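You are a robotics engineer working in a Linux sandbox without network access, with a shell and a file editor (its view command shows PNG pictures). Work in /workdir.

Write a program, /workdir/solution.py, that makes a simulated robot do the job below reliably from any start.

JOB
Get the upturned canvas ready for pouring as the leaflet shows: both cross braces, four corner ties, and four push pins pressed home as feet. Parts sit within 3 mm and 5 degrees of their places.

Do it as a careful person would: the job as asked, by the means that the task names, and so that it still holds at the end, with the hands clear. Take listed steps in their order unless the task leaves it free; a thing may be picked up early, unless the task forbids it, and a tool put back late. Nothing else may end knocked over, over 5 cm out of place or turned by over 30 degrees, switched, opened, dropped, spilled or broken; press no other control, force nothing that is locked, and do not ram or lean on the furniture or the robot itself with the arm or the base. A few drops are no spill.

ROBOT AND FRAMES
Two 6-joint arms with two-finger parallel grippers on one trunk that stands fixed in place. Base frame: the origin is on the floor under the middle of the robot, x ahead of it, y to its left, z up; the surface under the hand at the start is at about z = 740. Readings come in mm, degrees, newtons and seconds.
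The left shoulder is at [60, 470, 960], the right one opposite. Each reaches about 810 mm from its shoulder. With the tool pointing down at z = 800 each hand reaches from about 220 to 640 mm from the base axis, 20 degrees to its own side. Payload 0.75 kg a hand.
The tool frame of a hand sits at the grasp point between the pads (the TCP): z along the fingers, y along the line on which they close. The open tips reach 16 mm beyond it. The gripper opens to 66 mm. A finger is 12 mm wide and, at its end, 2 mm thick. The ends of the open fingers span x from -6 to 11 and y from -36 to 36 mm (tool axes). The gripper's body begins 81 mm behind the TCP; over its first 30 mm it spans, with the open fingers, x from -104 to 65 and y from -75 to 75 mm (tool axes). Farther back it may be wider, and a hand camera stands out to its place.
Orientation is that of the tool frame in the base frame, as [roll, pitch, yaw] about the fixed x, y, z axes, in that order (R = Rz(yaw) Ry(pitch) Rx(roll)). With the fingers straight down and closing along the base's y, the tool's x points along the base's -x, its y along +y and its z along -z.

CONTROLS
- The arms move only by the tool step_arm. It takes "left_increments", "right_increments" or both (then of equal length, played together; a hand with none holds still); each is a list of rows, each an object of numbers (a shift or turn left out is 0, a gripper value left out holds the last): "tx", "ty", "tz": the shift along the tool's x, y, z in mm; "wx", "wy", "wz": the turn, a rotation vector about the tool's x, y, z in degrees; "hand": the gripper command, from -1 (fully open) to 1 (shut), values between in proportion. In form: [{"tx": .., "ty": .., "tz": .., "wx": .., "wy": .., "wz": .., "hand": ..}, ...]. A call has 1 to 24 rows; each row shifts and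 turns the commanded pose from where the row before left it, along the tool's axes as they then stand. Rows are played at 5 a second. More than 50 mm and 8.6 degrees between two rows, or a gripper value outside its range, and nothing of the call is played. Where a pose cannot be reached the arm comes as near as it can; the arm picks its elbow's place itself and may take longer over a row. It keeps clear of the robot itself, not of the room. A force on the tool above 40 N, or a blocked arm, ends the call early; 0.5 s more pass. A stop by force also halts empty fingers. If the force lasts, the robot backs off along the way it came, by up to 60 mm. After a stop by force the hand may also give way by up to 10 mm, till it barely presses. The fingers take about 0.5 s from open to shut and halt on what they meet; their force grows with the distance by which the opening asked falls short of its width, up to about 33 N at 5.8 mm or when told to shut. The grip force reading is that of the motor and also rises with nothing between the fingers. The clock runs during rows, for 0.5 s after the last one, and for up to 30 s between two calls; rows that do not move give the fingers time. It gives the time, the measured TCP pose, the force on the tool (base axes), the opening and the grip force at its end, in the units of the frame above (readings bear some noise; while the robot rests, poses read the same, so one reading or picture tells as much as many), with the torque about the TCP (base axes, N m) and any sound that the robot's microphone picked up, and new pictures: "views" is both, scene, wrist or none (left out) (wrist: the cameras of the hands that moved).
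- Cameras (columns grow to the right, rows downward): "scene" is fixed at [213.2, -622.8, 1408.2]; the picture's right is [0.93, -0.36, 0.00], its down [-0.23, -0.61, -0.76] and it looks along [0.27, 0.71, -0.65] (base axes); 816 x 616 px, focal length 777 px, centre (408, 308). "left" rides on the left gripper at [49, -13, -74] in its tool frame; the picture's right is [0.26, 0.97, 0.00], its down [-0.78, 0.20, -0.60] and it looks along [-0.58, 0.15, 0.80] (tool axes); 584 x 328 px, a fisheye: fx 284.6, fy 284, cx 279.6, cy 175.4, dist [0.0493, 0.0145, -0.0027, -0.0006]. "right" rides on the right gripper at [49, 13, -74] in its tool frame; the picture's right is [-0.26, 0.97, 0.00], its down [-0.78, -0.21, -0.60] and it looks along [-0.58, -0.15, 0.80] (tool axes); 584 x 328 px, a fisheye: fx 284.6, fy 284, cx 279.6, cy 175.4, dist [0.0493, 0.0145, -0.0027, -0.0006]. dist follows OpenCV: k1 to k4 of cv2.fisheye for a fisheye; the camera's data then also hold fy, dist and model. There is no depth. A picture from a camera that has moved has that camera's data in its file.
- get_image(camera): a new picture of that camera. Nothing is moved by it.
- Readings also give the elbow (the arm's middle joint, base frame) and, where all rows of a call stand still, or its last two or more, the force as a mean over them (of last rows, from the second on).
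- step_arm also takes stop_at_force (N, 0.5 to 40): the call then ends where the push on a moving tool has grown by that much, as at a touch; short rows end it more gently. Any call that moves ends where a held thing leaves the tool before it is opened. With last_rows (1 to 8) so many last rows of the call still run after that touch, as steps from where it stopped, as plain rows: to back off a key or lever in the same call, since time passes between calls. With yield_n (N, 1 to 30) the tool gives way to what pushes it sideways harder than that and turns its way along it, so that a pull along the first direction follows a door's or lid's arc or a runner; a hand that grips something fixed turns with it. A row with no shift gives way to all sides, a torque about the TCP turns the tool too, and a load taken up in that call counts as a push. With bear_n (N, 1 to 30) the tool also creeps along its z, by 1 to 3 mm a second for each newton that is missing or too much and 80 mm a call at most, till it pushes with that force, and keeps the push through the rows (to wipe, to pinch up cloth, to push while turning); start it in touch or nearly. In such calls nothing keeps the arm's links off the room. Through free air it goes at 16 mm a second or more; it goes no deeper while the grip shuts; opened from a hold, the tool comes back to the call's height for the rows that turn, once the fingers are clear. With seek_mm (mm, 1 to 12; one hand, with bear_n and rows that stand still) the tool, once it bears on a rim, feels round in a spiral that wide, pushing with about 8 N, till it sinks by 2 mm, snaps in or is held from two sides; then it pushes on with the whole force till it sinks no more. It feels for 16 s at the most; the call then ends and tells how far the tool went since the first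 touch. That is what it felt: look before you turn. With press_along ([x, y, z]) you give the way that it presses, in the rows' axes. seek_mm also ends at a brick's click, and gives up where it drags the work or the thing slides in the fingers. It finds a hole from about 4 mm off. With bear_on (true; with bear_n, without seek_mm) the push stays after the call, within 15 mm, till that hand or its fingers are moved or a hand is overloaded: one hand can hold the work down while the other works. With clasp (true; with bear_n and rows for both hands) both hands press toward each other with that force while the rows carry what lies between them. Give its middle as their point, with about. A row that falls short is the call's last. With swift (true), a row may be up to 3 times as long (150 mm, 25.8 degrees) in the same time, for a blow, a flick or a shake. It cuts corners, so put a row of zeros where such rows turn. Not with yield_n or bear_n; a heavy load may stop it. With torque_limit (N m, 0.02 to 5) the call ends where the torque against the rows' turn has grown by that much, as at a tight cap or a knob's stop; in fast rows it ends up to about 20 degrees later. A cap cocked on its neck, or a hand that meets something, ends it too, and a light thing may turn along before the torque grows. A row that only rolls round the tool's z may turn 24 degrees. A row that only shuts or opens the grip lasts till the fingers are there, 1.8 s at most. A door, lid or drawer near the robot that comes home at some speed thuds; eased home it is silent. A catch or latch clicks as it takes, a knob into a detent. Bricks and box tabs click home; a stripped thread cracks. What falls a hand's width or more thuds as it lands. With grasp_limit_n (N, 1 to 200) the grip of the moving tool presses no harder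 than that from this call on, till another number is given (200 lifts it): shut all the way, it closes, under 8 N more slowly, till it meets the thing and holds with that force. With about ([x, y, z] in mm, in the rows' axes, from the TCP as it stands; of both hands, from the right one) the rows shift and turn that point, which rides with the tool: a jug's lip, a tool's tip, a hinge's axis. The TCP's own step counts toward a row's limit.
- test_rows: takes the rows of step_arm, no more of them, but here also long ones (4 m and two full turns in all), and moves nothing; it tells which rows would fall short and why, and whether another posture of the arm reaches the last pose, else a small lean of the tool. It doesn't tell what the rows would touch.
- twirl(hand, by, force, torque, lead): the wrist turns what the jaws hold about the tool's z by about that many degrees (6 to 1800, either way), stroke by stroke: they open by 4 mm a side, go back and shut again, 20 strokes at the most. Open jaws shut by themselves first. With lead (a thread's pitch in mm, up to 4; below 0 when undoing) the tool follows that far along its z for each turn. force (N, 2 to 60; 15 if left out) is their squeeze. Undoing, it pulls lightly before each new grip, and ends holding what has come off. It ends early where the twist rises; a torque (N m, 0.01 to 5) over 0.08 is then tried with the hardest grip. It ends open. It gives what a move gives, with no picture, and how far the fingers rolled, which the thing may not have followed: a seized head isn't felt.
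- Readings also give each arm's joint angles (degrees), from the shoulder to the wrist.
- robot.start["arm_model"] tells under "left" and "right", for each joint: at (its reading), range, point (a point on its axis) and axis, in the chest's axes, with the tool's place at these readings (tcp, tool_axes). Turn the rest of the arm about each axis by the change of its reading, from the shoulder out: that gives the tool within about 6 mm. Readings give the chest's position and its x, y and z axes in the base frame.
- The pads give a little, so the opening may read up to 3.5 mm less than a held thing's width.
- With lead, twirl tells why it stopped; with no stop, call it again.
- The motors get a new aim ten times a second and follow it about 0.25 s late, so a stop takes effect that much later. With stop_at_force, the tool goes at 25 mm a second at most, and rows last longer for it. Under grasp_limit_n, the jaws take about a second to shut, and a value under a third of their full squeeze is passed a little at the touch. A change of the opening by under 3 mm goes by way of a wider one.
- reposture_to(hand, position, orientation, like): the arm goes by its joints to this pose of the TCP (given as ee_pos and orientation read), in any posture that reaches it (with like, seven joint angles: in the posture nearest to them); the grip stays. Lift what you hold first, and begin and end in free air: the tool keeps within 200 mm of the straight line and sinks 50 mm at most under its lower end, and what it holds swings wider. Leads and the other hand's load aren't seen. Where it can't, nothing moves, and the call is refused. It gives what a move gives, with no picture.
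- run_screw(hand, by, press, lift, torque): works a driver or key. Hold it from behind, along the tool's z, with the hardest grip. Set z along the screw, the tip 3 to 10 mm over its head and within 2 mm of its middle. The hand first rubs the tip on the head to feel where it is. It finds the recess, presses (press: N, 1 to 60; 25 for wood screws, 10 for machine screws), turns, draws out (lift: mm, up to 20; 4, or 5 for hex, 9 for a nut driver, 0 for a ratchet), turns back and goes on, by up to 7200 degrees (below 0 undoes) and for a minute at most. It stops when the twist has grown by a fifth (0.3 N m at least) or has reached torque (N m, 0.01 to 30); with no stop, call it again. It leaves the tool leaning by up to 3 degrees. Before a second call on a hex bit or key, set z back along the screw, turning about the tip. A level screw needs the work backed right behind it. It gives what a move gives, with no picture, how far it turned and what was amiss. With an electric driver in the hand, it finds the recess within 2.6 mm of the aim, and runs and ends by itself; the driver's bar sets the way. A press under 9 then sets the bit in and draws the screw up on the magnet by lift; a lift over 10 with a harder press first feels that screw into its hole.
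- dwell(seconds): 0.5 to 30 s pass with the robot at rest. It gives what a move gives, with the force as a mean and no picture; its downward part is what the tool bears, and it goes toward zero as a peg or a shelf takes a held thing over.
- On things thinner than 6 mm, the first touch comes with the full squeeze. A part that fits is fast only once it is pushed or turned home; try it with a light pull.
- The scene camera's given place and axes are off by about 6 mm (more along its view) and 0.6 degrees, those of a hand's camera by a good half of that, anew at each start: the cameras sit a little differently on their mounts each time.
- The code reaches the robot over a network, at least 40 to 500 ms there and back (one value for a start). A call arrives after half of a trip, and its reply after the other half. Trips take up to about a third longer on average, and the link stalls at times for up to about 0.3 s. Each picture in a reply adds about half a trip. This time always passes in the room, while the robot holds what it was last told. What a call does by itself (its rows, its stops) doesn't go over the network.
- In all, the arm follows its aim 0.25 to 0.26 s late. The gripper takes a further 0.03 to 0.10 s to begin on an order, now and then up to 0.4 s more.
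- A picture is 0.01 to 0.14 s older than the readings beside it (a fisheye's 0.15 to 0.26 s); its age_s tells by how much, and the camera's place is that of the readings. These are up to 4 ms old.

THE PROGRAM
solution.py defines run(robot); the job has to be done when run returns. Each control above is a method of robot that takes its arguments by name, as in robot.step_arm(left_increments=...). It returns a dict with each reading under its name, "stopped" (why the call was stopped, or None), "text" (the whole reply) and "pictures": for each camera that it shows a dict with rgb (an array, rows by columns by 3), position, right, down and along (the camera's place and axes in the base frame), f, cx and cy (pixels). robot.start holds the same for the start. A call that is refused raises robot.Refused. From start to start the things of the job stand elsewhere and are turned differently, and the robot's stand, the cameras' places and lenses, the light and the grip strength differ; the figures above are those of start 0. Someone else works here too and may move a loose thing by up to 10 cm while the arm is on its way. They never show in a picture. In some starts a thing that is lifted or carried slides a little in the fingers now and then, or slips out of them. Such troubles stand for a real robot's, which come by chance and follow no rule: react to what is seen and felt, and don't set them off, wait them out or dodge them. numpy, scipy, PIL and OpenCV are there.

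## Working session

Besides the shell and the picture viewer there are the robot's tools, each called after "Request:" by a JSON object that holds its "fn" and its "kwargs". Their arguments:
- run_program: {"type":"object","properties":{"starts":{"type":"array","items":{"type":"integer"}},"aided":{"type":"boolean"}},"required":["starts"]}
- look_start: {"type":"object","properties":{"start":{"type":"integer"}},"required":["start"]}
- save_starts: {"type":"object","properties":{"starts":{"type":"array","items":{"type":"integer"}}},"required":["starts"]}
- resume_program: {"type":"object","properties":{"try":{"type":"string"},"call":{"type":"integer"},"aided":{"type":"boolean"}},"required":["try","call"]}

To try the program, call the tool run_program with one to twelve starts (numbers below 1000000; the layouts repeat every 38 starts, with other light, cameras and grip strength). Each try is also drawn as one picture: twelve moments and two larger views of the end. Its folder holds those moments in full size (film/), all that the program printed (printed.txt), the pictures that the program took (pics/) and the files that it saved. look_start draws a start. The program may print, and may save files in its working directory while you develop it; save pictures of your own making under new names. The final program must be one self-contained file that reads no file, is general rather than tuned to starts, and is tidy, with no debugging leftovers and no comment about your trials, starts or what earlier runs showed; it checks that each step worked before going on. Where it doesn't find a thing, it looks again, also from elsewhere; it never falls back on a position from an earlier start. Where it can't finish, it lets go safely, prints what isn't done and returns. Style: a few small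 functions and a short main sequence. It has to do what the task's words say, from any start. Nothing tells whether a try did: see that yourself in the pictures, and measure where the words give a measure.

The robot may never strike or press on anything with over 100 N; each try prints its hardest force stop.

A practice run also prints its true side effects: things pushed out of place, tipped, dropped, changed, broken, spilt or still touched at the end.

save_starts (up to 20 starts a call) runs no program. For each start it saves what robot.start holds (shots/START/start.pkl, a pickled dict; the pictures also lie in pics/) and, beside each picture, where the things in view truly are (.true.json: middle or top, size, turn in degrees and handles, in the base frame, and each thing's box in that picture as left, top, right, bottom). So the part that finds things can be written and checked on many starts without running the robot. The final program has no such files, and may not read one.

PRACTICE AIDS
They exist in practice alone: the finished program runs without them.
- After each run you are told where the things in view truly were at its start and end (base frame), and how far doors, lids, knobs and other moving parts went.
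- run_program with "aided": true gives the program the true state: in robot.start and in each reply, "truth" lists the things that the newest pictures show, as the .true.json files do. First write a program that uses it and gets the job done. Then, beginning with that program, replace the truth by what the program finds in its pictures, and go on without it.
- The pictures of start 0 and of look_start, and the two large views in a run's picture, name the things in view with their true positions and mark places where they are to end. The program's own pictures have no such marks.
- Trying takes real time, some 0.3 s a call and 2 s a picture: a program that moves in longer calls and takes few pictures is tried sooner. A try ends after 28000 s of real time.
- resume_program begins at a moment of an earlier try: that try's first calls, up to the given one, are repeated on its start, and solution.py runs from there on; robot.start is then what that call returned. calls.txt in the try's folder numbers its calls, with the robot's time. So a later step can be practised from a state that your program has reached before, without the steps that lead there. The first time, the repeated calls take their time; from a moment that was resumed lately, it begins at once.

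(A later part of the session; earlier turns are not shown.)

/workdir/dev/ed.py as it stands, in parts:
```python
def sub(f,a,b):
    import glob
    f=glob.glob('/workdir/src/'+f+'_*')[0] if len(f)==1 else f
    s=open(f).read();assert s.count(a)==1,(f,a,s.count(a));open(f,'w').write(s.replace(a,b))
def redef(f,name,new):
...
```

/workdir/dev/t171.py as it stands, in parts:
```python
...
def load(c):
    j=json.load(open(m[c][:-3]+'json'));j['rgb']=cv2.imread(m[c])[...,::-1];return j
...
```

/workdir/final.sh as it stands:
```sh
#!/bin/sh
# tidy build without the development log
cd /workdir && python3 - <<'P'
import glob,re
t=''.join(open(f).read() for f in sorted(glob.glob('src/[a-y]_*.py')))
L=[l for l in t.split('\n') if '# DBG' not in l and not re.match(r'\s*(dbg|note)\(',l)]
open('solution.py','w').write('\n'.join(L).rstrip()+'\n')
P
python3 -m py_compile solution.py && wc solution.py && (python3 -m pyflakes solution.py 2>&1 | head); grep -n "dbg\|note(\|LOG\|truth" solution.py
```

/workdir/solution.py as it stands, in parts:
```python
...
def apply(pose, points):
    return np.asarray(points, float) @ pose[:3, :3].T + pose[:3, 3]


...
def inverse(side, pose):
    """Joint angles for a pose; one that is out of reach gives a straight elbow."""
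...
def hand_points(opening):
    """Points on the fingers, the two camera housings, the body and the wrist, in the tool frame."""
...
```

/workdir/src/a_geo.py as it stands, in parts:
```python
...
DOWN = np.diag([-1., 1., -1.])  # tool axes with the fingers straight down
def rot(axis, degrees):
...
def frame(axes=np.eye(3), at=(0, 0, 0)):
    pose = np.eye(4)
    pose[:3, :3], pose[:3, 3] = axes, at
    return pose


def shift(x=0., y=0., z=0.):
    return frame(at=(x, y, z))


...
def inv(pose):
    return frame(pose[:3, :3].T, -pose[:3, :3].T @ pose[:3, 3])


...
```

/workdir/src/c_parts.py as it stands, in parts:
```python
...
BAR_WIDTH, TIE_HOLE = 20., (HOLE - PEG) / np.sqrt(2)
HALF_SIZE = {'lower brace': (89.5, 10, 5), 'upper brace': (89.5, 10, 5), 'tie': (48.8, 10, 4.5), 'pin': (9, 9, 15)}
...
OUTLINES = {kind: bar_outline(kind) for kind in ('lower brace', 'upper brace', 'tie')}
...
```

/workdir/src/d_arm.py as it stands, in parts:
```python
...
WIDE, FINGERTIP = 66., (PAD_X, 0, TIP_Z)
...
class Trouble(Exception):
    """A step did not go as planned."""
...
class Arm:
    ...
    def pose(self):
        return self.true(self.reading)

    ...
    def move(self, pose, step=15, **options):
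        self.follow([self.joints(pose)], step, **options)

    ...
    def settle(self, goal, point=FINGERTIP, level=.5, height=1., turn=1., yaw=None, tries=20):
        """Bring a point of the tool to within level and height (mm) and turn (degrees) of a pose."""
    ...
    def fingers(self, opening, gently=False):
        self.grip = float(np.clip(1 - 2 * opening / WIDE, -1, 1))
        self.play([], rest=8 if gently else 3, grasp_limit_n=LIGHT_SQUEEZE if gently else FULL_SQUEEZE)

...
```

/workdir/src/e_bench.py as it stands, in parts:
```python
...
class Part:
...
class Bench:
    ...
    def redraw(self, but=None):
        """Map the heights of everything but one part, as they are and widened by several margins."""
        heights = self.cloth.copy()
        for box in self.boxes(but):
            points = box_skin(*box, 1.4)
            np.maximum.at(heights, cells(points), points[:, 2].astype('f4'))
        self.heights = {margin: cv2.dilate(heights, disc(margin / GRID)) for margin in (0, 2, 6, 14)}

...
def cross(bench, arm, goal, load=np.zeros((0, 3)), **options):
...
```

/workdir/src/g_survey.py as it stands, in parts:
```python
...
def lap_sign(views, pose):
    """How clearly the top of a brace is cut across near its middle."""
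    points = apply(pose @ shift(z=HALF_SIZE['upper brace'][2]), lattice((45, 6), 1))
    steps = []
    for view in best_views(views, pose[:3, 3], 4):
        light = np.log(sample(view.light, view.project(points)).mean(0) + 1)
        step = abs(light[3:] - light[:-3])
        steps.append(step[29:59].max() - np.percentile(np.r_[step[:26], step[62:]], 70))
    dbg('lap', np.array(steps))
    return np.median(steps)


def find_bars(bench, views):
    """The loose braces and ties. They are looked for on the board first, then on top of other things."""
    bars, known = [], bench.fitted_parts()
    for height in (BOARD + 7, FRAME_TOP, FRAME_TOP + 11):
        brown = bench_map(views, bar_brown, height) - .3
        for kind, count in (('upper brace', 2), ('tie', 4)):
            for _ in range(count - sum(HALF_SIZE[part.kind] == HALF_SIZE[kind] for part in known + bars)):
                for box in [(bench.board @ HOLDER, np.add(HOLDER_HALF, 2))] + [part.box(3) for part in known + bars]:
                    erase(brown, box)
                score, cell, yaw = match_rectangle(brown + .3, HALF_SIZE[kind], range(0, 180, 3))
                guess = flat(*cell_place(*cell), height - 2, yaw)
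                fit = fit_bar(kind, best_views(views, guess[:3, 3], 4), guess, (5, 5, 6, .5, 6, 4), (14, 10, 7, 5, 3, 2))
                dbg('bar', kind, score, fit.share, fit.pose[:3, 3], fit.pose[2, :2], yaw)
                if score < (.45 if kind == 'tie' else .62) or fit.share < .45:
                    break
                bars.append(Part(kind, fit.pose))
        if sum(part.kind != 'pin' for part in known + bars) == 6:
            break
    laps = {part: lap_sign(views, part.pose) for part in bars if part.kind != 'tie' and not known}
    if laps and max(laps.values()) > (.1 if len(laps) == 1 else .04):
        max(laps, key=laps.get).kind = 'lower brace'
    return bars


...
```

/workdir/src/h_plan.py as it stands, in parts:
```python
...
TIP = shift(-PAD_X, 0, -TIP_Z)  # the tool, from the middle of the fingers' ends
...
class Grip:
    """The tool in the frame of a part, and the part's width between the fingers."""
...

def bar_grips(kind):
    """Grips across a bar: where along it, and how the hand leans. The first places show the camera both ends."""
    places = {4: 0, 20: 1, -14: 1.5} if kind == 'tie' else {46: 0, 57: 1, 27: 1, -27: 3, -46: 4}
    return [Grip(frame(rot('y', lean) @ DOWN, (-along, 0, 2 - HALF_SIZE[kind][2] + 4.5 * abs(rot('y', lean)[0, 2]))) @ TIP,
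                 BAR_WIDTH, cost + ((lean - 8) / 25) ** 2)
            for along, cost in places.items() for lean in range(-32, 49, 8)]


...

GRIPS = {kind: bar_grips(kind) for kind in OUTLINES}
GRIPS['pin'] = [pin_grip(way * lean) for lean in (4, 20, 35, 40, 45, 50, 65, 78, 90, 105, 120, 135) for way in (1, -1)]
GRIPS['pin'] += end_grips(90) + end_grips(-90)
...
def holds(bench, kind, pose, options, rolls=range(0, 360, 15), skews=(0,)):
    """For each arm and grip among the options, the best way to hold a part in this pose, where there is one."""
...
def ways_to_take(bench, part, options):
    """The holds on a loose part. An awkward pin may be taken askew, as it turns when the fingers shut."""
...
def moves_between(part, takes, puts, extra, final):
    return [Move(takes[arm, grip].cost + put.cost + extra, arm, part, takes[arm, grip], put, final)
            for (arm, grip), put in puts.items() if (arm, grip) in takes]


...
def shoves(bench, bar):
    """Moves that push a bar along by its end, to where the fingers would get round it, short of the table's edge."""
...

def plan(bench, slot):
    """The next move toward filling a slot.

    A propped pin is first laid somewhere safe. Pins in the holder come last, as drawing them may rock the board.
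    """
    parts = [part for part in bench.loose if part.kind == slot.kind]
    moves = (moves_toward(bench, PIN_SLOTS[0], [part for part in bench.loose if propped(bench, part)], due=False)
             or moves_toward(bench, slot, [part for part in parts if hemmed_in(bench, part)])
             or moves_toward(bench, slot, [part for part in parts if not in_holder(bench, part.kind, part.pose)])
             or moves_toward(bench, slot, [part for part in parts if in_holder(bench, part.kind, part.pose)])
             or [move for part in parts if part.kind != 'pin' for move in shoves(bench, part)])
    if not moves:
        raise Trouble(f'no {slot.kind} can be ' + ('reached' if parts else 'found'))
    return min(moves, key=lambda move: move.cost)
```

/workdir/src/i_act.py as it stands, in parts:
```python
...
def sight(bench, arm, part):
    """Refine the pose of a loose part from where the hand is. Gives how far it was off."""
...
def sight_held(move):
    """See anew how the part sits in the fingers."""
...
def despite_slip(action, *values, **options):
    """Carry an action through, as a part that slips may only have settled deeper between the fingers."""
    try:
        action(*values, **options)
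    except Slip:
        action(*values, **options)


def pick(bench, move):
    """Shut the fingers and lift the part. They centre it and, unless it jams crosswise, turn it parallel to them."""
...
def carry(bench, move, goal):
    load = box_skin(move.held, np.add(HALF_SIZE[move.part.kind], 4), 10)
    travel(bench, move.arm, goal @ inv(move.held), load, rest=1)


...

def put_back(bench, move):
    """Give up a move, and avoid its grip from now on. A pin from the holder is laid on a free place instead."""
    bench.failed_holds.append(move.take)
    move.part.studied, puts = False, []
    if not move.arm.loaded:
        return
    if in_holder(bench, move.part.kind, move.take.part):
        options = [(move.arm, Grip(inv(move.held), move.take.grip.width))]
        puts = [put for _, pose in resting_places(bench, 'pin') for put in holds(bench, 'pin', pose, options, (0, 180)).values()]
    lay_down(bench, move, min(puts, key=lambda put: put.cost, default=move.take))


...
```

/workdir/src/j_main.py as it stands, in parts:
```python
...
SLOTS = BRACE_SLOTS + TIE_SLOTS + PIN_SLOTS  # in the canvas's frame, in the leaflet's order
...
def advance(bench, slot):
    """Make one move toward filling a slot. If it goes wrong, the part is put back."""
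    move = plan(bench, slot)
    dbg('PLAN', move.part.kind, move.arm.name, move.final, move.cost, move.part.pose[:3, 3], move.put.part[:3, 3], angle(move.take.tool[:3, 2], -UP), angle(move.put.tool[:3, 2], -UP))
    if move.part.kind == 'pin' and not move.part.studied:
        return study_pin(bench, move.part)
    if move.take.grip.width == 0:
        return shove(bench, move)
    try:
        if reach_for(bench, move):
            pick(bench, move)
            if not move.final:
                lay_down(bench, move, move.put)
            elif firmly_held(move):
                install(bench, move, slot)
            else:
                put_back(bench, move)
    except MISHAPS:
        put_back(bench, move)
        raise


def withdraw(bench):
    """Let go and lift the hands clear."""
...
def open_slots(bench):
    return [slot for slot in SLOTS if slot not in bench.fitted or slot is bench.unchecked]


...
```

View /workdir/tmp/a.jpg

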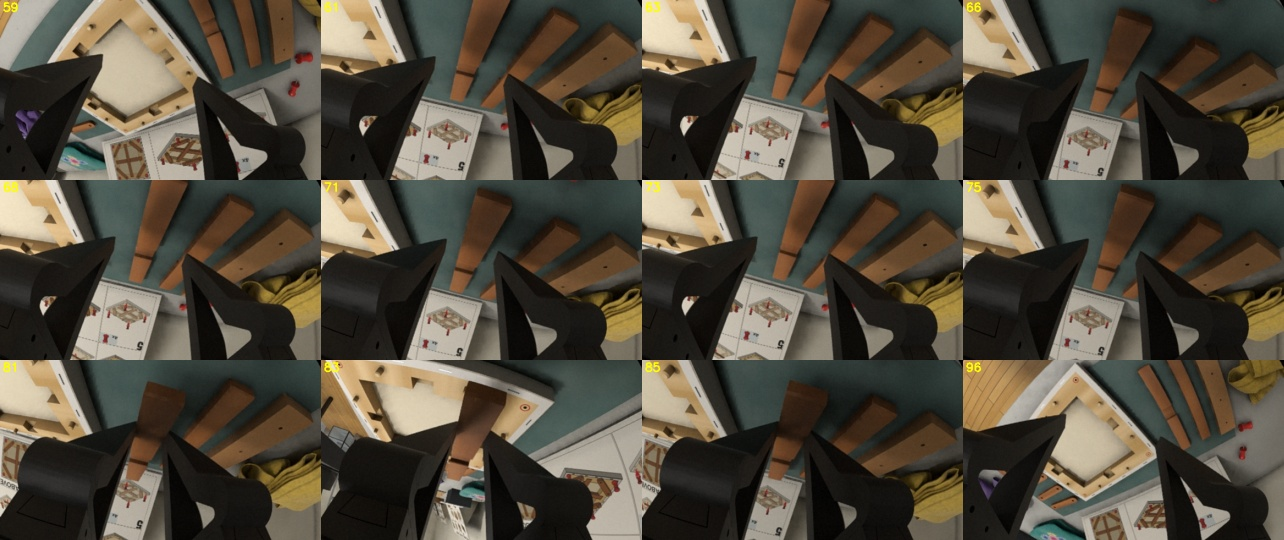

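```bash
cd /workdir; cd dev && cat ed.py && grep -n "lap" ../src/*.py | cut -c1-170 && python3 - <<'P'
from ed import *
sub('g',"    return np.median(steps)\n","    return sorted(steps)[1]\n")
sub('g','"""How clearly the top of a brace is cut across near its middle."""','"""How clearly three of four pictures show the top of a brace cut across near its middle."""')
sub('g',"if part.kind != 'tie' and not known}","if part.kind != 'tie'}")
sub('g',"max(laps.values()) > (.1 if len(laps) == 1 else .04):","max(laps.values()) > .12:")
redef('h','bar_grips','''def bar_grips(kind, places, leans=range(-32, 49, 8)):
    """Grips across a bar: at places along it, each with a cost, and with the hand leaning by these angles."""
    return [Grip(frame(rot('y', lean) @ DOWN, (-along, 0, 2 - HALF_SIZE[kind][2] + 4.5 * abs(rot('y', lean)[0, 2]))) @ TIP,
                 BAR_WIDTH, cost + ((lean - 8) / 25) ** 2)
            for along, cost in places.items() for lean in leans]
''')
sub('h',"GRIPS = {kind: bar_grips(kind) for kind in OUTLINES}\n",'''TIE_PLACES, BRACE_PLACES = {4: 0, 20: 1, -14: 1.5}, {46: 0, 57: 1, 27: 1, -27: 3, -46: 4}  # the first show the camera both ends
GIVING, RECEIVING = (bar_grips('upper brace', {along: 0}, (8, 16, 24)) for along in (-27, 46))
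GRIPS = {kind: bar_grips(kind, TIE_PLACES if kind == 'tie' else BRACE_PLACES) for kind in OUTLINES}
''')
sub('h',"def plan(bench, slot):",'''def turn_overs(bench, slot):
    """Moves that take up a brace to turn it over, if both are there but none lies the right way up for the slot."""
    parts, moves = [part for part in bench.loose if 'brace' in part.kind and part.kind != slot.kind], []
    if len(parts + bench.fitted) == 2:
        for part in parts:
            bench.redraw(but=part)
            takes = ways_to_take(bench, part, itertools.product(bench.arms, GIVING))
            moves += moves_between(part, takes, takes, 0, True)
    bench.redraw()
    return moves


def plan(bench, slot):''')
sub('h',"for move in shoves(bench, part)])\n","for move in shoves(bench, part)]\n             or turn_overs(bench, slot))\n")
sub('i',"def put_back(bench, move):",'''def receive(bench, arm, part, grip):
    """Take hold of a bar that the other hand holds out."""
    arm.grip, arm.parked = -.7, False
    cross(bench, arm, part.pose @ shift(z=130) @ grip.tool)
    for distance in (45, 30, 18):
        arm.move(part.pose @ shift(z=distance) @ grip.tool, 8, rest=1)
        sight(bench, arm, part)
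    if not arm.settle(part.pose @ grip.tool, level=1.2, height=2, turn=2):
        raise Trouble(f'the other hand did not get round the {part.kind}')
    despite_slip(arm.fingers, 0)
    if not arm.loaded:
        raise Trouble(f'the other hand missed the {part.kind}')


def turn_over(bench, move, slot):
    """Hold a brace upright between the arms, and take it from its far side with the other hand."""
    giver, taker = sorted(bench.arms, key=lambda arm: arm is not move.arm)
    puts = holds(bench, slot.kind, bench.canvas @ slot.pose, [(taker, grip) for grip in RECEIVING])
    if not puts:
        raise Trouble('the other hand cannot reach the canvas')
    put = min(puts.values(), key=lambda put: put.cost)
    carry(bench, move, frame(rot('y', -90) @ rot('x', -90 * giver.side), MEETING_PLACE))
    sight_held(move)
    turned = Part(slot.kind, move.part.pose @ frame(rot('x', 180)))
    try:
        receive(bench, taker, turned, put.grip)
        move.arm, move.take, move.put, move.held = taker, put, put, inv(taker.pose) @ turned.pose
        move.part.kind = slot.kind
    finally:
        free = taker if move.arm is giver else giver
        free.fingers(WIDE)
        free.move(free.pose @ shift(z=-110), 8)
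    sight_held(move)


def put_back(bench, move):''')
sub('j',"            pick(bench, move)\n","            pick(bench, move)\n            if move.final and move.part.kind != slot.kind:\n                turn_over(bench, move, slot)\n")
P
cd ..; grep -n "^[A-Z_, ]* = \|^# ---" src/i_act.py; cat build.sh; grep -n "DBG" src/j_main.py | cut -c1-170
```

```text
def sub(f,a,b):
    import glob
    f=glob.glob('/workdir/src/'+f+'_*')[0] if len(f)==1 else f
    s=open(f).read();assert s.count(a)==1,(f,a,s.count(a));open(f,'w').write(s.replace(a,b))
def redef(f,name,new):
    import glob,re
    f=glob.glob('/workdir/src/'+f+'_*')[0];s=open(f).read()
    m=list(re.finditer(r'^( *)def '+name+r'\(',s,re.M));assert len(m)==1,(name,len(m));m=m[0]
    L=s[m.start():].split('\n');n=1
    while n<len(L) and (not L[n].strip() or L[n].startswith(m.group(1)+' ')):n+=1
    while not L[n-1].strip():n-=1
    if not new.strip():
        while n<len(L)-1 and not L[n].strip():n+=1
    open(f,'w').write(s[:m.start()]+(new.strip('\n')+'\n' if new.strip() else '')+'\n'.join(L[n:]))
../src/g_survey.py:98:def lap_sign(views, pose):
../src/g_survey.py:106:    dbg('lap', np.array(steps))
../src/g_survey.py:128:    laps = {part: lap_sign(views, part.pose) for part in bars if part.kind != 'tie' and not known}
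../src/g_survey.py:129:    if laps and max(laps.values()) > (.1 if len(laps) == 1 else .04):
../src/g_survey.py:130:        max(laps, key=laps.get).kind = 'lower brace'
1:# ---------------------------------------------------------------- looking closely
149:# ---------------------------------------------------------------- handling parts
151:ENTRY = {'lower brace': 10., 'upper brace': 10., 'tie': 8., 'pin': 9.}  # how far above its place a part first touches
152:HOLE_STIFFNESS = 2.7  # N per mm that a pin goes in
#!/bin/sh
# usage: build.sh dev/eN.py   (experiment)
cd /workdir && cat src/[a-y]_*.py dev/log.py "$@" > solution.py && python3 -m py_compile solution.py && wc -l solution.py
79:        ckpt(f'{len(bench.fitted)}_{LOG.n}', bench)  # DBG
106:    robot = Log(robot)  # DBG
```

```bash
cd /workdir/dev && python3 - <<'P'
from ed import *
sub('i',"HOLE_STIFFNESS = 2.7  # N per mm that a pin goes in\n","HOLE_STIFFNESS = 2.7  # N per mm that a pin goes in\nMEETING_PLACE = (380, 0, 950)  # where a brace is passed from hand to hand\n")
P
cd .. && ./build.sh && python3 - <<'P'
from solution import *
np.set_printoptions(precision=0,suppress=True)
for side in (1,-1):
  P=frame(rot('y', -90) @ rot('x', -90 * side), MEETING_PLACE)
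  for g in GIVING+RECEIVING:
    print(side,*[inverse(side,P@shift(z=d)@g.tool) for d in (0,130)],apply(P@g.tool,hand_points(40))[:,2].min().round(),(side*apply(P@g.tool,hand_points(40)[-900:])[:,1]).min().round())
P
```

```text
1906 solution.py
1 [ -39.   26.  105. -111.   56.  134.] [ -22.   16.  121. -101.   69.  138.] 928.0 46.0
1 [ -40.   23.  103. -100.   49.  124.] [-23.  13. 119. -93.  62. 129.] 942.0 41.0
1 [-41.  21.  99. -86.  44. 110.] [-24.  10. 117. -83.  57. 119.] 957.0 36.0
1 [ -39.   35.  106. -117.   60.  146.] [ -22.   28.  122. -105.   72.  151.] 855.0 46.0
1 [ -40.   32.  105. -109.   52.  137.] [-23.  24. 121. -99.  64. 144.] 869.0 41.0
1 [-41.  29. 103. -98.  44. 126.] [-24.  20. 120. -92.  56. 135.] 884.0 36.0
-1 [  39.   26.  105.  111.   56. -134.] [  22.   16.  121.  101.   69. -138.] 928.0 46.0
-1 [  40.   23.  103.  100.   49. -124.] [  23.   13.  119.   93.   62. -129.] 942.0 41.0
-1 [  41.   21.   99.   86.   44. -110.] [  24.   10.  117.   83.   57. -119.] 957.0 36.0
-1 [  39.   35.  106.  117.   60. -146.] [  22.   28.  122.  105.   72. -151.] 855.0 46.0
-1 [  40.   32.  105.  109.   52. -137.] [  23.   24.  121.   99.   64. -144.] 869.0 41.0
-1 [  41.   29.  103.   98.   44. -126.] [  24.   20.  120.   92.   56. -135.] 884.0 36.0
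```

Request:
{"fn": "resume_program", "kwargs": {"try": "055_start174", "call": 76}}

```text
start 174: the program crashed; ended at 174 s after 0 calls; force stops 0; side effects: none; picture: runs/056_start174/film.png
truly, at the start (base frame, mm): upturned canvas middle [385.0, -48.0, 759.0], turned -90.0 degrees; cross brace middle [385.0, 98.0, 751.0], turned 180.0 degrees; cross brace middle [385.0, 146.0, 751.0], turned 180.0 degrees; corner tie middle [273.0, -229.0, 750.0], turned 129.0 degrees; corner tie middle [359.0, -246.0, 750.0], turned -92.0 degrees; corner tie middle [403.0, -241.0, 750.0], turned 81.0 degrees; corner tie middle [463.0, -246.0, 750.0], turned -94.0 degrees; red push pin middle [533.0, 154.0, 749.0], turned 158.0 degrees; red push pin middle [578.0, 251.0, 749.0], turned 52.0 degrees; red push pin middle [509.0, 260.0, 749.0], turned -99.0 degrees; red push pin middle [501.0, 243.0, 749.0], turned -106.0 degrees; yellow t-shirt middle [362.0, 330.0, 763.0], its own corners (two of the hem, then the upper outer ends) [[271.0, 339.0, 742.0], [320.0, 261.0, 755.0], [387.0, 229.0, 751.0], [360.0, 437.0, 741.0]], the middle of its top edge [453.0, 266.0, 754.0], 24% lying open; prep board middle [385.0, -48.0, 748.0], turned -90.0 degrees; leaflet middle [643.0, -48.0, 873.0], turned -90.0 degrees
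truly, at the end (base frame, mm): upturned canvas middle [385.0, -48.0, 759.0], turned -90.0 degrees; cross brace middle [385.0, 104.0, 751.0], turned 175.0 degrees; cross brace middle [385.0, 146.0, 751.0], turned -180.0 degrees; corner tie middle [273.0, -229.0, 750.0], turned 129.0 degrees; corner tie middle [359.0, -246.0, 750.0], turned -92.0 degrees; corner tie middle [403.0, -241.0, 750.0], turned 81.0 degrees; corner tie middle [463.0, -246.0, 750.0], turned -94.0 degrees; red push pin middle [533.0, 154.0, 749.0], turned 158.0 degrees; red push pin middle [578.0, 251.0, 749.0], turned 52.0 degrees; red push pin middle [509.0, 260.0, 749.0], turned -99.0 degrees; red push pin middle [501.0, 243.0, 749.0], turned -106.0 degrees; prep board middle [385.0, -48.0, 748.0], turned -90.0 degrees; purple t-shirt middle [349.0, -447.0, 761.0], its own corners (two of the hem, then the upper outer ends) [[306.0, -455.0, 745.0], [292.0, -428.0, 742.0], [335.0, -492.0, 741.0], [292.0, -374.0, 741.0]], the middle of its top edge [388.0, -458.0, 746.0], 27% lying open; teal paint jar middle [300.0, -650.0, 772.0], turned -100.0 degrees; pink paint jar middle [375.0, -715.0, 772.0], turned -87.0 degrees; gold paint jar middle [285.0, -735.0, 772.0], turned -83.0 degrees
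Traceback (most recent call last):
  File "solution.py", line 1849, in run
    bench = Bench(robot)
  File "solution.py", line 665, in __init__
    self.arms = [Arm(robot, name) for name in SIDES]
                 ~~~^^^^^^^^^^^^^
  File "solution.py", line 441, in __init__
    self.balances = [white_balance(robot.start['pictures'][name]['rgb'])]
                                   ~~~~~~~~~~~~~~~~~~~~~~~^^^^^^
KeyError: 'right'
```

```bash
cd /workdir && cat > dev/e_flip.py <<'P'

_run = run
def run(robot):
    start = dict(robot.dwell(seconds=.5))
    start['pictures'] = {n: robot.get_image(camera=n)['pictures'][n] for n in ('left', 'right', 'scene')}
    robot.start = start
    del SLOTS[2:]
    global MOST_TROUBLES
    MOST_TROUBLES = 3
    _run(robot)
P
./build.sh dev/e_flip.py
```

```text
1916 solution.py
```

Request:
{"fn": "resume_program", "kwargs": {"try": "055_start174", "call": 76}}

```text
start 174: the program ran to its end; ended at 512 s after 176 calls; force stops 0; side effects: none; picture: runs/057_start174/film.png
truly, at the start (base frame, mm): upturned canvas middle [385.0, -48.0, 759.0], turned -90.0 degrees; cross brace middle [385.0, 98.0, 751.0], turned 180.0 degrees; cross brace middle [385.0, 146.0, 751.0], turned 180.0 degrees; corner tie middle [273.0, -229.0, 750.0], turned 129.0 degrees; corner tie middle [359.0, -246.0, 750.0], turned -92.0 degrees; corner tie middle [403.0, -241.0, 750.0], turned 81.0 degrees; corner tie middle [463.0, -246.0, 750.0], turned -94.0 degrees; red push pin middle [533.0, 154.0, 749.0], turned 158.0 degrees; red push pin middle [578.0, 251.0, 749.0], turned 52.0 degrees; red push pin middle [509.0, 260.0, 749.0], turned -99.0 degrees; red push pin middle [501.0, 243.0, 749.0], turned -106.0 degrees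; yellow t-shirt middle [362.0, 330.0, 763.0], its own corners (two of the hem, then the upper outer ends) [[271.0, 339.0, 742.0], [320.0, 261.0, 755.0], [387.0, 229.0, 751.0], [360.0, 437.0, 741.0]], the middle of its top edge [453.0, 266.0, 754.0], 24% lying open; prep board middle [385.0, -48.0, 748.0], turned -90.0 degrees; leaflet middle [643.0, -48.0, 873.0], turned -90.0 degrees
truly, at the end (base frame, mm): upturned canvas middle [385.0, -48.0, 759.0], turned -90.0 degrees; cross brace middle [385.0, -48.0, 760.0], turned 90.0 degrees; cross brace middle [386.0, -48.0, 760.0], turned 0.0 degrees; corner tie middle [273.0, -229.0, 750.0], turned 129.0 degrees; corner tie middle [359.0, -246.0, 750.0], turned -92.0 degrees; corner tie middle [403.0, -241.0, 750.0], turned 81.0 degrees; corner tie middle [463.0, -246.0, 750.0], turned -94.0 degrees; red push pin middle [533.0, 154.0, 749.0], turned 158.0 degrees; red push pin middle [578.0, 251.0, 749.0], turned 52.0 degrees; red push pin middle [509.0, 260.0, 749.0], turned -99.0 degrees; red push pin middle [501.0, 243.0, 749.0], turned -106.0 degrees; purple t-shirt middle [349.0, -447.0, 761.0], its own corners (two of the hem, then the upper outer ends) [[306.0, -455.0, 745.0], [292.0, -428.0, 742.0], [335.0, -492.0, 741.0], [292.0, -374.0, 741.0]], the middle of its top edge [388.0, -458.0, 746.0], 27% lying open; teal paint jar middle [300.0, -650.0, 772.0], turned -100.0 degrees; yellow t-shirt middle [362.0, 330.0, 763.0], its own corners (two of the hem, then the upper outer ends) [[271.0, 339.0, 742.0], [320.0, 261.0, 755.0], [387.0, 229.0, 751.0], [360.0, 437.0, 741.0]], the middle of its top edge [453.0, 266.0, 754.0], 24% lying open; pink paint jar middle [375.0, -715.0, 772.0], turned -87.0 degrees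; gold paint jar middle [285.0, -735.0, 772.0], turned -83.0 degrees
Both braces, four ties and four pins are in place.
```

```bash
cd /workdir; awk '$1>=55 && $1<=135' runs/057_start174/dbg.txt | cut -c1-150 | head -40; python3 - <<'P'
import glob,json,cv2,numpy as np
d='runs/057_start174'
fs=sorted([f for f in glob.glob(d+'/pics/*.png') if 'scene' not in f],key=lambda f:int(f.split('/')[-1].split('_')[0]))
up=[f for f in fs if json.load(open(f[:-3]+'json'))['along'][2]>-.1]
print(up)
ims=[cv2.resize(cv2.imread(f),(409,230),interpolation=cv2.INTER_AREA) for f in up[:6]]
ims+=[ims[0]*0]*(6-len(ims))
cv2.imwrite('tmp/a.jpg',np.vstack([np.hstack(ims[:3]),np.hstack(ims[3:])]))
P
```

```text
55 307s cross left 772.0 [-42.94  33.3   79.99   1.31  45.25 -32.04]
57 310s cross left 772.0 [-55.65  28.89  84.12   0.48  55.48  -0.26]
59 313s board 0.73 [386. -44.] 0.5
59 313s leaflet 0.6 [552.03 -46.55 740.  ]
59 313s bar upper brace 0.97 0.81 [383.96 148.44 750.  ] [-0.   -0.01] 0
59 313s bar upper brace 0.93 0.92 [383.24 105.63 751.45] [0.01 0.02] 174
59 313s bar tie 0.94 0.98 [ 465.96 -243.61  749.27] [0. 0.] 90
59 313s bar tie 0.9 0.96 [ 405.54 -239.14  749.5 ] [0. 0.] 81
59 313s bar tie 0.89 0.99 [ 361.21 -244.23  750.15] [0.   0.01] 90
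59 313s bar tie 0.84 0.96 [ 275.52 -228.07  749.64] [-0.   -0.01] 129
59 313s lap [0.01 0.01 0.01 0.01]
59 313s lap [ 0.    0.02 -0.17  0.  ]
59 313s red 0.99 [500. 250.] 749
59 313s pin [495.24 246.76 747.95] [ 0.96 -0.27  0.06] [0.92 0.91] 388 [1.39 1.91]
59 313s red 0.98 [506. 260.] 749
59 313s pin [511.13 262.17 747.72] [ 0.99 -0.11 -0.04] [0.83 0.83] 396 [1.96 1.27]
59 313s red 0.95 [536. 168.] 749
59 313s pin [533.9  161.83 748.08] [ 0.38  0.92 -0.02] [0.99 0.92] 406 [1.84 1.42]
59 313s red 0.94 [578. 252.] 749
59 313s pin [572.41 257.1  748.24] [-0.82  0.58 -0.03] [0.98 0.96] 379 [1.62 1.5 ]
59 313s red 0.75 [514. 148.] 774
59 313s PLAN upper brace left True 0.01 [383.24 105.63 751.45] [383.24 105.63 751.45] 7.59 7.59
59 313s cross left 772.0 [-53.97  31.43  96.72   7.21  44.83 127.4 ]
61 339s sight upper brace 124 1.0 [-5.97 -0.36  3.3  -0.71  0.19 -0.22]
61 339s PLAN upper brace left True 0.0 [389.26 105.54 754.69] [389.26 105.54 754.69] 7.72 7.72
61 339s cross left 772.0 [-53.63  31.81  95.26   7.8   46.29 127.75]
63 341s sight upper brace 129 1.0 [ 0.24 -0.28 -0.62  0.05 -0.03 -0.05]
65 343s sight upper brace 128 1.0 [ 0.4   0.16 -1.04  0.01  0.31 -0.02]
68 346s at [ 0.7   0.17 -0.29 -0.32] [-3.3  3.   1.2]
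69 348s shut 18.9 20.0
71 350s held 18.9 77 0.99 [-0.16 -0.05 -0.62 -0.49 -0.25 -0.21]
71 350s cross left 836.0 [ -39.71   25.16  105.67 -112.22   54.34  135.61]
73 356s held 18.9 68 0.79 [ 1.31  0.15 -3.29  0.33 -0.22  0.17]
73 356s cross right 772.0 [  21.9    28.08  121.47  102.53   73.69 -149.79]
76 365s sight lower brace 201 0.97 [ 2.7  -0.64 -0.56  5.97  0.27  0.3 ]
78 367s sight lower brace 191 0.92 [ 0.39 -0.05  0.34  3.43 -0.23 -0.04]
80 369s sight lower brace 187 0.9 [-0.12  0.28  0.3   3.61 -0.06 -0.03]
87 381s held 19.8 91 0.88 [ 0.32 -0.14  0.25 -0.51  0.86 -0.46]
87 381s firm 19.8 7.31
87 381s stand [0. 0.] 22.57 22.57
['runs/057_start174/pics/185_left.png', 'runs/057_start174/pics/189_right.png', 'runs/057_start174/pics/191_right.png', 'runs/057_start174/pics/193_right.png', 'runs/057_start174/pics/200_right.png']
```

View /workdir/tmp/a.jpg

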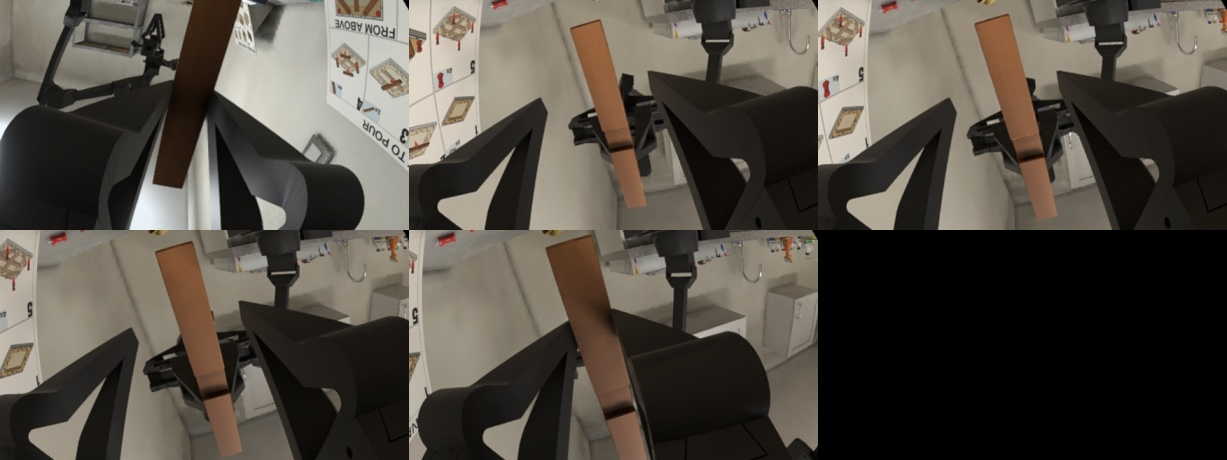

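```bash
cd /workdir/dev && python3 - <<'P'
from ed import *
sub('i','''    """Take hold of a bar that the other hand holds out."""
    arm.grip, arm.parked = -.7, False
''','''    """Take hold of a bar that the other hand holds out. That hand gives the bar's axes, this one's camera its place."""
    arm.grip, arm.parked, axes = -.7, False, part.pose[:3, :3]
''')
sub('i','''        sight(bench, arm, part)
    if not arm.settle(''','''        sight(bench, arm, part)
        part.pose = frame(axes, part.pose[:3, 3])
    if not arm.settle(''')
P
cd .. && cat > dev/e_flip2.py <<'P'

_run, _plan = run, plan
def plan(bench, slot):
    if not bench.fitted and not bench.troubles:
        keep = bench.loose
        low = [p for p in keep if p.kind == 'lower brace']
        moves = []
        for part in [p for p in keep if p.kind == 'upper brace']:
            bench.redraw(but=part)
            takes = ways_to_take(bench, part, itertools.product(bench.arms, GIVING))
            moves += moves_between(part, takes, takes, 0, True)
        bench.redraw()
        return min(moves, key=lambda m: m.cost)
    return _plan(bench, slot)
def finish(bench):
    withdraw(bench)
    print('braces-only test; open:', len(open_slots(bench)), bench.troubles)
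def run(robot):
    del SLOTS[2:]
    global MOST_TROUBLES
    MOST_TROUBLES = 4
    _run(robot)
P
./build.sh dev/e_flip2.py
```

```text
1929 solution.py
```

Request:
{"fn": "run_program", "kwargs": {"starts": [152,154,175,179], "aided": true}}

```text
start 152: the program ran to its end; ended at 354 s after 172 calls; force stops 0; side effects: none; picture: runs/058_start152/film.png
truly, at the start (base frame, mm): upturned canvas middle [412.0, -4.0, 759.0], turned -1.0 degrees; cross brace middle [435.0, 148.0, 751.0], turned -180.0 degrees; cross brace middle [435.0, 196.0, 751.0], turned -180.0 degrees; corner tie middle [317.0, -197.0, 750.0], turned -119.0 degrees; corner tie middle [534.0, -215.0, 750.0], turned -145.0 degrees; corner tie middle [461.0, -196.0, 750.0], turned -89.0 degrees; corner tie middle [551.0, -103.0, 750.0], turned 94.0 degrees; red push pin middle [659.0, 285.0, 749.0], turned -118.0 degrees; red push pin middle [574.0, 168.0, 753.0], turned -57.0 degrees; red push pin middle [272.0, 210.0, 749.0], turned 110.0 degrees; red push pin middle [605.0, 241.0, 749.0], turned 88.0 degrees; prep board middle [435.0, 2.0, 748.0], turned -90.0 degrees; yellow t-shirt middle [412.0, 380.0, 763.0], its own corners (two of the hem, then the upper outer ends) [[321.0, 389.0, 742.0], [370.0, 311.0, 755.0], [437.0, 279.0, 751.0], [410.0, 487.0, 741.0]], the middle of its top edge [503.0, 316.0, 754.0], 24% lying open; leaflet middle [693.0, 2.0, 873.0], turned -90.0 degrees; purple t-shirt middle [399.0, -397.0, 761.0], its own corners (two of the hem, then the upper outer ends) [[356.0, -405.0, 745.0], [342.0, -378.0, 742.0], [385.0, -442.0, 741.0], [342.0, -324.0, 741.0]], the middle of its top edge [438.0, -408.0, 746.0], 27% lying open
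truly, at the end (base frame, mm): upturned canvas middle [412.0, -5.0, 759.0], turned -1.0 degrees; cross brace middle [413.0, -4.0, 760.0], turned 179.0 degrees; cross brace middle [413.0, -5.0, 760.0], turned -91.0 degrees; corner tie middle [317.0, -197.0, 750.0], turned -119.0 degrees; corner tie middle [534.0, -215.0, 750.0], turned -145.0 degrees; corner tie middle [461.0, -196.0, 750.0], turned -89.0 degrees; corner tie middle [551.0, -103.0, 750.0], turned 94.0 degrees; red push pin middle [659.0, 285.0, 749.0], turned -118.0 degrees; red push pin middle [574.0, 167.0, 753.0], turned -61.0 degrees; red push pin middle [272.0, 210.0, 749.0], turned 110.0 degrees; red push pin middle [605.0, 241.0, 749.0], turned 88.0 degrees; prep board middle [435.0, 2.0, 748.0], turned -90.0 degrees; yellow t-shirt middle [412.0, 380.0, 763.0], its own corners (two of the hem, then the upper outer ends) [[321.0, 389.0, 742.0], [370.0, 311.0, 755.0], [437.0, 279.0, 751.0], [410.0, 487.0, 741.0]], the middle of its top edge [503.0, 316.0, 754.0], 24% lying open; leaflet middle [693.0, 2.0, 873.0], turned -90.0 degrees; purple t-shirt middle [399.0, -397.0, 761.0], its own corners (two of the hem, then the upper outer ends) [[356.0, -405.0, 745.0], [342.0, -378.0, 742.0], [385.0, -442.0, 741.0], [342.0, -324.0, 741.0]], the middle of its top edge [438.0, -408.0, 746.0], 27% lying open
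braces-only test; open: 0 []

start 154: the program ran to its end; ended at 334 s after 185 calls; force stops 0; side effects: none; picture: runs/058_start154/film.png
truly, at the start (base frame, mm): upturned canvas middle [385.0, -48.0, 759.0], turned -90.0 degrees; cross brace middle [385.0, 98.0, 751.0], turned -180.0 degrees; cross brace middle [385.0, 146.0, 751.0], turned -180.0 degrees; corner tie middle [272.0, -226.0, 750.0], turned 50.0 degrees; corner tie middle [359.0, -246.0, 750.0], turned -92.0 degrees; corner tie middle [411.0, -246.0, 750.0], turned -89.0 degrees; corner tie middle [463.0, -246.0, 750.0], turned -94.0 degrees; red push pin middle [237.0, 168.0, 749.0], turned 57.0 degrees; red push pin middle [236.0, 105.0, 749.0], turned 93.0 degrees; red push pin middle [531.0, 178.0, 753.0], turned -84.0 degrees; red push pin middle [483.0, 323.0, 749.0], turned -20.0 degrees; prep board middle [385.0, -48.0, 748.0], turned -90.0 degrees; purple t-shirt middle [349.0, -447.0, 761.0], its own corners (two of the hem, then the upper outer ends) [[306.0, -455.0, 745.0], [292.0, -428.0, 742.0], [335.0, -492.0, 741.0], [292.0, -374.0, 741.0]], the middle of its top edge [388.0, -458.0, 746.0], 27% lying open; leaflet middle [643.0, -48.0, 873.0], turned -90.0 degrees; yellow t-shirt middle [362.0, 330.0, 763.0], its own corners (two of the hem, then the upper outer ends) [[271.0, 339.0, 742.0], [320.0, 261.0, 755.0], [387.0, 229.0, 751.0], [360.0, 437.0, 741.0]], the middle of its top edge [453.0, 266.0, 754.0], 24% lying open; folded teal t-shirt middle [600.0, -429.0, 770.0], turned -89.0 degrees
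truly, at the end (base frame, mm): upturned canvas middle [384.0, -49.0, 759.0], turned -90.0 degrees; cross brace middle [385.0, -48.0, 760.0], turned 0.0 degrees; cross brace middle [384.0, -48.0, 760.0], turned -90.0 degrees; corner tie middle [272.0, -226.0, 750.0], turned 50.0 degrees; corner tie middle [359.0, -246.0, 750.0], turned -92.0 degrees; corner tie middle [411.0, -246.0, 750.0], turned -89.0 degrees; corner tie middle [463.0, -246.0, 750.0], turned -94.0 degrees; red push pin middle [237.0, 168.0, 749.0], turned 57.0 degrees; red push pin middle [236.0, 105.0, 749.0], turned 93.0 degrees; red push pin middle [483.0, 323.0, 749.0], turned -20.0 degrees; prep board middle [385.0, -48.0, 748.0], turned -90.0 degrees; yellow t-shirt middle [362.0, 330.0, 763.0], its own corners (two of the hem, then the upper outer ends) [[271.0, 339.0, 742.0], [320.0, 261.0, 755.0], [387.0, 229.0, 751.0], [360.0, 437.0, 741.0]], the middle of its top edge [453.0, 266.0, 754.0], 24% lying open; leaflet middle [643.0, -48.0, 873.0], turned -90.0 degrees; purple t-shirt middle [349.0, -447.0, 761.0], its own corners (two of the hem, then the upper outer ends) [[306.0, -455.0, 745.0], [292.0, -428.0, 742.0], [335.0, -492.0, 741.0], [292.0, -374.0, 741.0]], the middle of its top edge [388.0, -458.0, 746.0], 27% lying open
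braces-only test; open: 0 []

start 175: the program ran to its end; ended at 440 s after 213 calls; force stops 0; side effects: none; picture: runs/058_start175/film.png
truly, at the start (base frame, mm): upturned canvas middle [519.0, -40.0, 759.0], turned 1.0 degrees; cross brace middle [485.0, 98.0, 751.0], turned -180.0 degrees; cross brace middle [485.0, 146.0, 751.0], turned -180.0 degrees; corner tie middle [388.0, -188.0, 750.0], turned -7.0 degrees; corner tie middle [351.0, -94.0, 750.0], turned -88.0 degrees; corner tie middle [511.0, -246.0, 750.0], turned -89.0 degrees; corner tie middle [380.0, -267.0, 750.0], turned -107.0 degrees; red push pin middle [332.0, 122.0, 749.0], turned 70.0 degrees; red push pin middle [459.0, 196.0, 767.0], turned 90.0 degrees; red push pin middle [629.0, 146.0, 749.0], turned -3.0 degrees; red push pin middle [598.0, 287.0, 749.0], turned -80.0 degrees; prep board middle [485.0, -48.0, 748.0], turned -90.0 degrees; yellow t-shirt middle [462.0, 330.0, 763.0], its own corners (two of the hem, then the upper outer ends) [[371.0, 339.0, 742.0], [420.0, 261.0, 755.0], [487.0, 229.0, 751.0], [460.0, 437.0, 741.0]], the middle of its top edge [553.0, 266.0, 754.0], 24% lying open
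truly, at the end (base frame, mm): upturned canvas middle [520.0, -41.0, 759.0], turned 1.0 degrees; cross brace middle [521.0, -41.0, 760.0], turned 91.0 degrees; cross brace middle [521.0, -41.0, 760.0], turned -179.0 degrees; corner tie middle [388.0, -188.0, 750.0], turned -7.0 degrees; corner tie middle [351.0, -94.0, 750.0], turned -88.0 degrees; corner tie middle [511.0, -246.0, 750.0], turned -89.0 degrees; corner tie middle [380.0, -267.0, 750.0], turned -107.0 degrees; red push pin middle [332.0, 122.0, 749.0], turned 70.0 degrees; red push pin middle [459.0, 196.0, 767.0], turned 90.0 degrees; red push pin middle [629.0, 146.0, 749.0], turned -3.0 degrees; red push pin middle [598.0, 287.0, 749.0], turned -80.0 degrees; prep board middle [485.0, -48.0, 748.0], turned -90.0 degrees; teal paint jar middle [400.0, -650.0, 772.0], turned -100.0 degrees; purple t-shirt middle [449.0, -447.0, 761.0], its own corners (two of the hem, then the upper outer ends) [[406.0, -455.0, 745.0], [392.0, -428.0, 742.0], [435.0, -492.0, 741.0], [392.0, -374.0, 741.0]], the middle of its top edge [488.0, -458.0, 746.0], 27% lying open; leaflet middle [743.0, -48.0, 873.0], turned -90.0 degrees; gold paint jar middle [385.0, -735.0, 772.0], turned -83.0 degrees
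braces-only test; open: 0 ['the other hand cannot reach the canvas']

start 179: the program ran to its end; ended at 743 s after 393 calls; force stops 0; side effects: none; picture: runs/058_start179/film.png
truly, at the start (base frame, mm): upturned canvas middle [502.0, -51.0, 759.0], turned -82.0 degrees; cross brace middle [485.0, 98.0, 751.0], turned 180.0 degrees; cross brace middle [485.0, 146.0, 751.0], turned 180.0 degrees; corner tie middle [377.0, -303.0, 750.0], turned -178.0 degrees; corner tie middle [459.0, -246.0, 750.0], turned -92.0 degrees; corner tie middle [511.0, -246.0, 750.0], turned -89.0 degrees; corner tie middle [563.0, -246.0, 750.0], turned -94.0 degrees; red push pin middle [331.0, 218.0, 749.0], turned 16.0 degrees; red push pin middle [676.0, 228.0, 749.0], turned -105.0 degrees; red push pin middle [359.0, 113.0, 755.0], turned -179.0 degrees; red push pin middle [604.0, 240.0, 749.0], turned -19.0 degrees; yellow t-shirt middle [462.0, 330.0, 763.0], its own corners (two of the hem, then the upper outer ends) [[371.0, 339.0, 742.0], [420.0, 261.0, 755.0], [487.0, 229.0, 751.0], [460.0, 437.0, 741.0]], the middle of its top edge [553.0, 266.0, 754.0], 24% lying open; prep board middle [485.0, -48.0, 748.0], turned -90.0 degrees; purple t-shirt middle [449.0, -447.0, 761.0], its own corners (two of the hem, then the upper outer ends) [[406.0, -455.0, 745.0], [392.0, -428.0, 742.0], [435.0, -492.0, 741.0], [392.0, -374.0, 741.0]], the middle of its top edge [488.0, -458.0, 746.0], 27% lying open
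truly, at the end (base frame, mm): upturned canvas middle [500.0, -57.0, 759.0], turned -82.0 degrees; cross brace middle [507.0, -52.0, 770.0], turned -171.0 degrees; cross brace middle [500.0, -57.0, 760.0], turned -82.0 degrees; corner tie middle [377.0, -303.0, 750.0], turned -178.0 degrees; corner tie middle [459.0, -246.0, 750.0], turned -92.0 degrees; corner tie middle [511.0, -246.0, 750.0], turned -89.0 degrees; corner tie middle [563.0, -246.0, 750.0], turned -94.0 degrees; red push pin middle [331.0, 218.0, 749.0], turned 16.0 degrees; red push pin middle [676.0, 228.0, 749.0], turned -105.0 degrees; red push pin middle [359.0, 113.0, 755.0], turned -179.0 degrees; red push pin middle [604.0, 240.0, 749.0], turned -19.0 degrees; prep board middle [485.0, -48.0, 748.0], turned -90.0 degrees; leaflet middle [744.0, -50.0, 873.0], turned -89.0 degrees; yellow t-shirt middle [462.0, 330.0, 763.0], its own corners (two of the hem, then the upper outer ends) [[371.0, 339.0, 742.0], [420.0, 261.0, 755.0], [487.0, 229.0, 751.0], [460.0, 437.0, 741.0]], the middle of its top edge [553.0, 266.0, 754.0], 24% lying open; purple t-shirt middle [449.0, -447.0, 761.0], its own corners (two of the hem, then the upper outer ends) [[406.0, -455.0, 745.0], [392.0, -428.0, 742.0], [435.0, -492.0, 741.0], [392.0, -374.0, 741.0]], the middle of its top edge [488.0, -458.0, 746.0], 27% lying open; folded teal t-shirt middle [700.0, -429.0, 770.0], turned -89.0 degrees
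braces-only test; open: 1 ['the lower brace sits badly in the fingers', 'the upper brace is not in its place', 'the other hand cannot reach the canvas', 'the other hand cannot reach the canvas']
```

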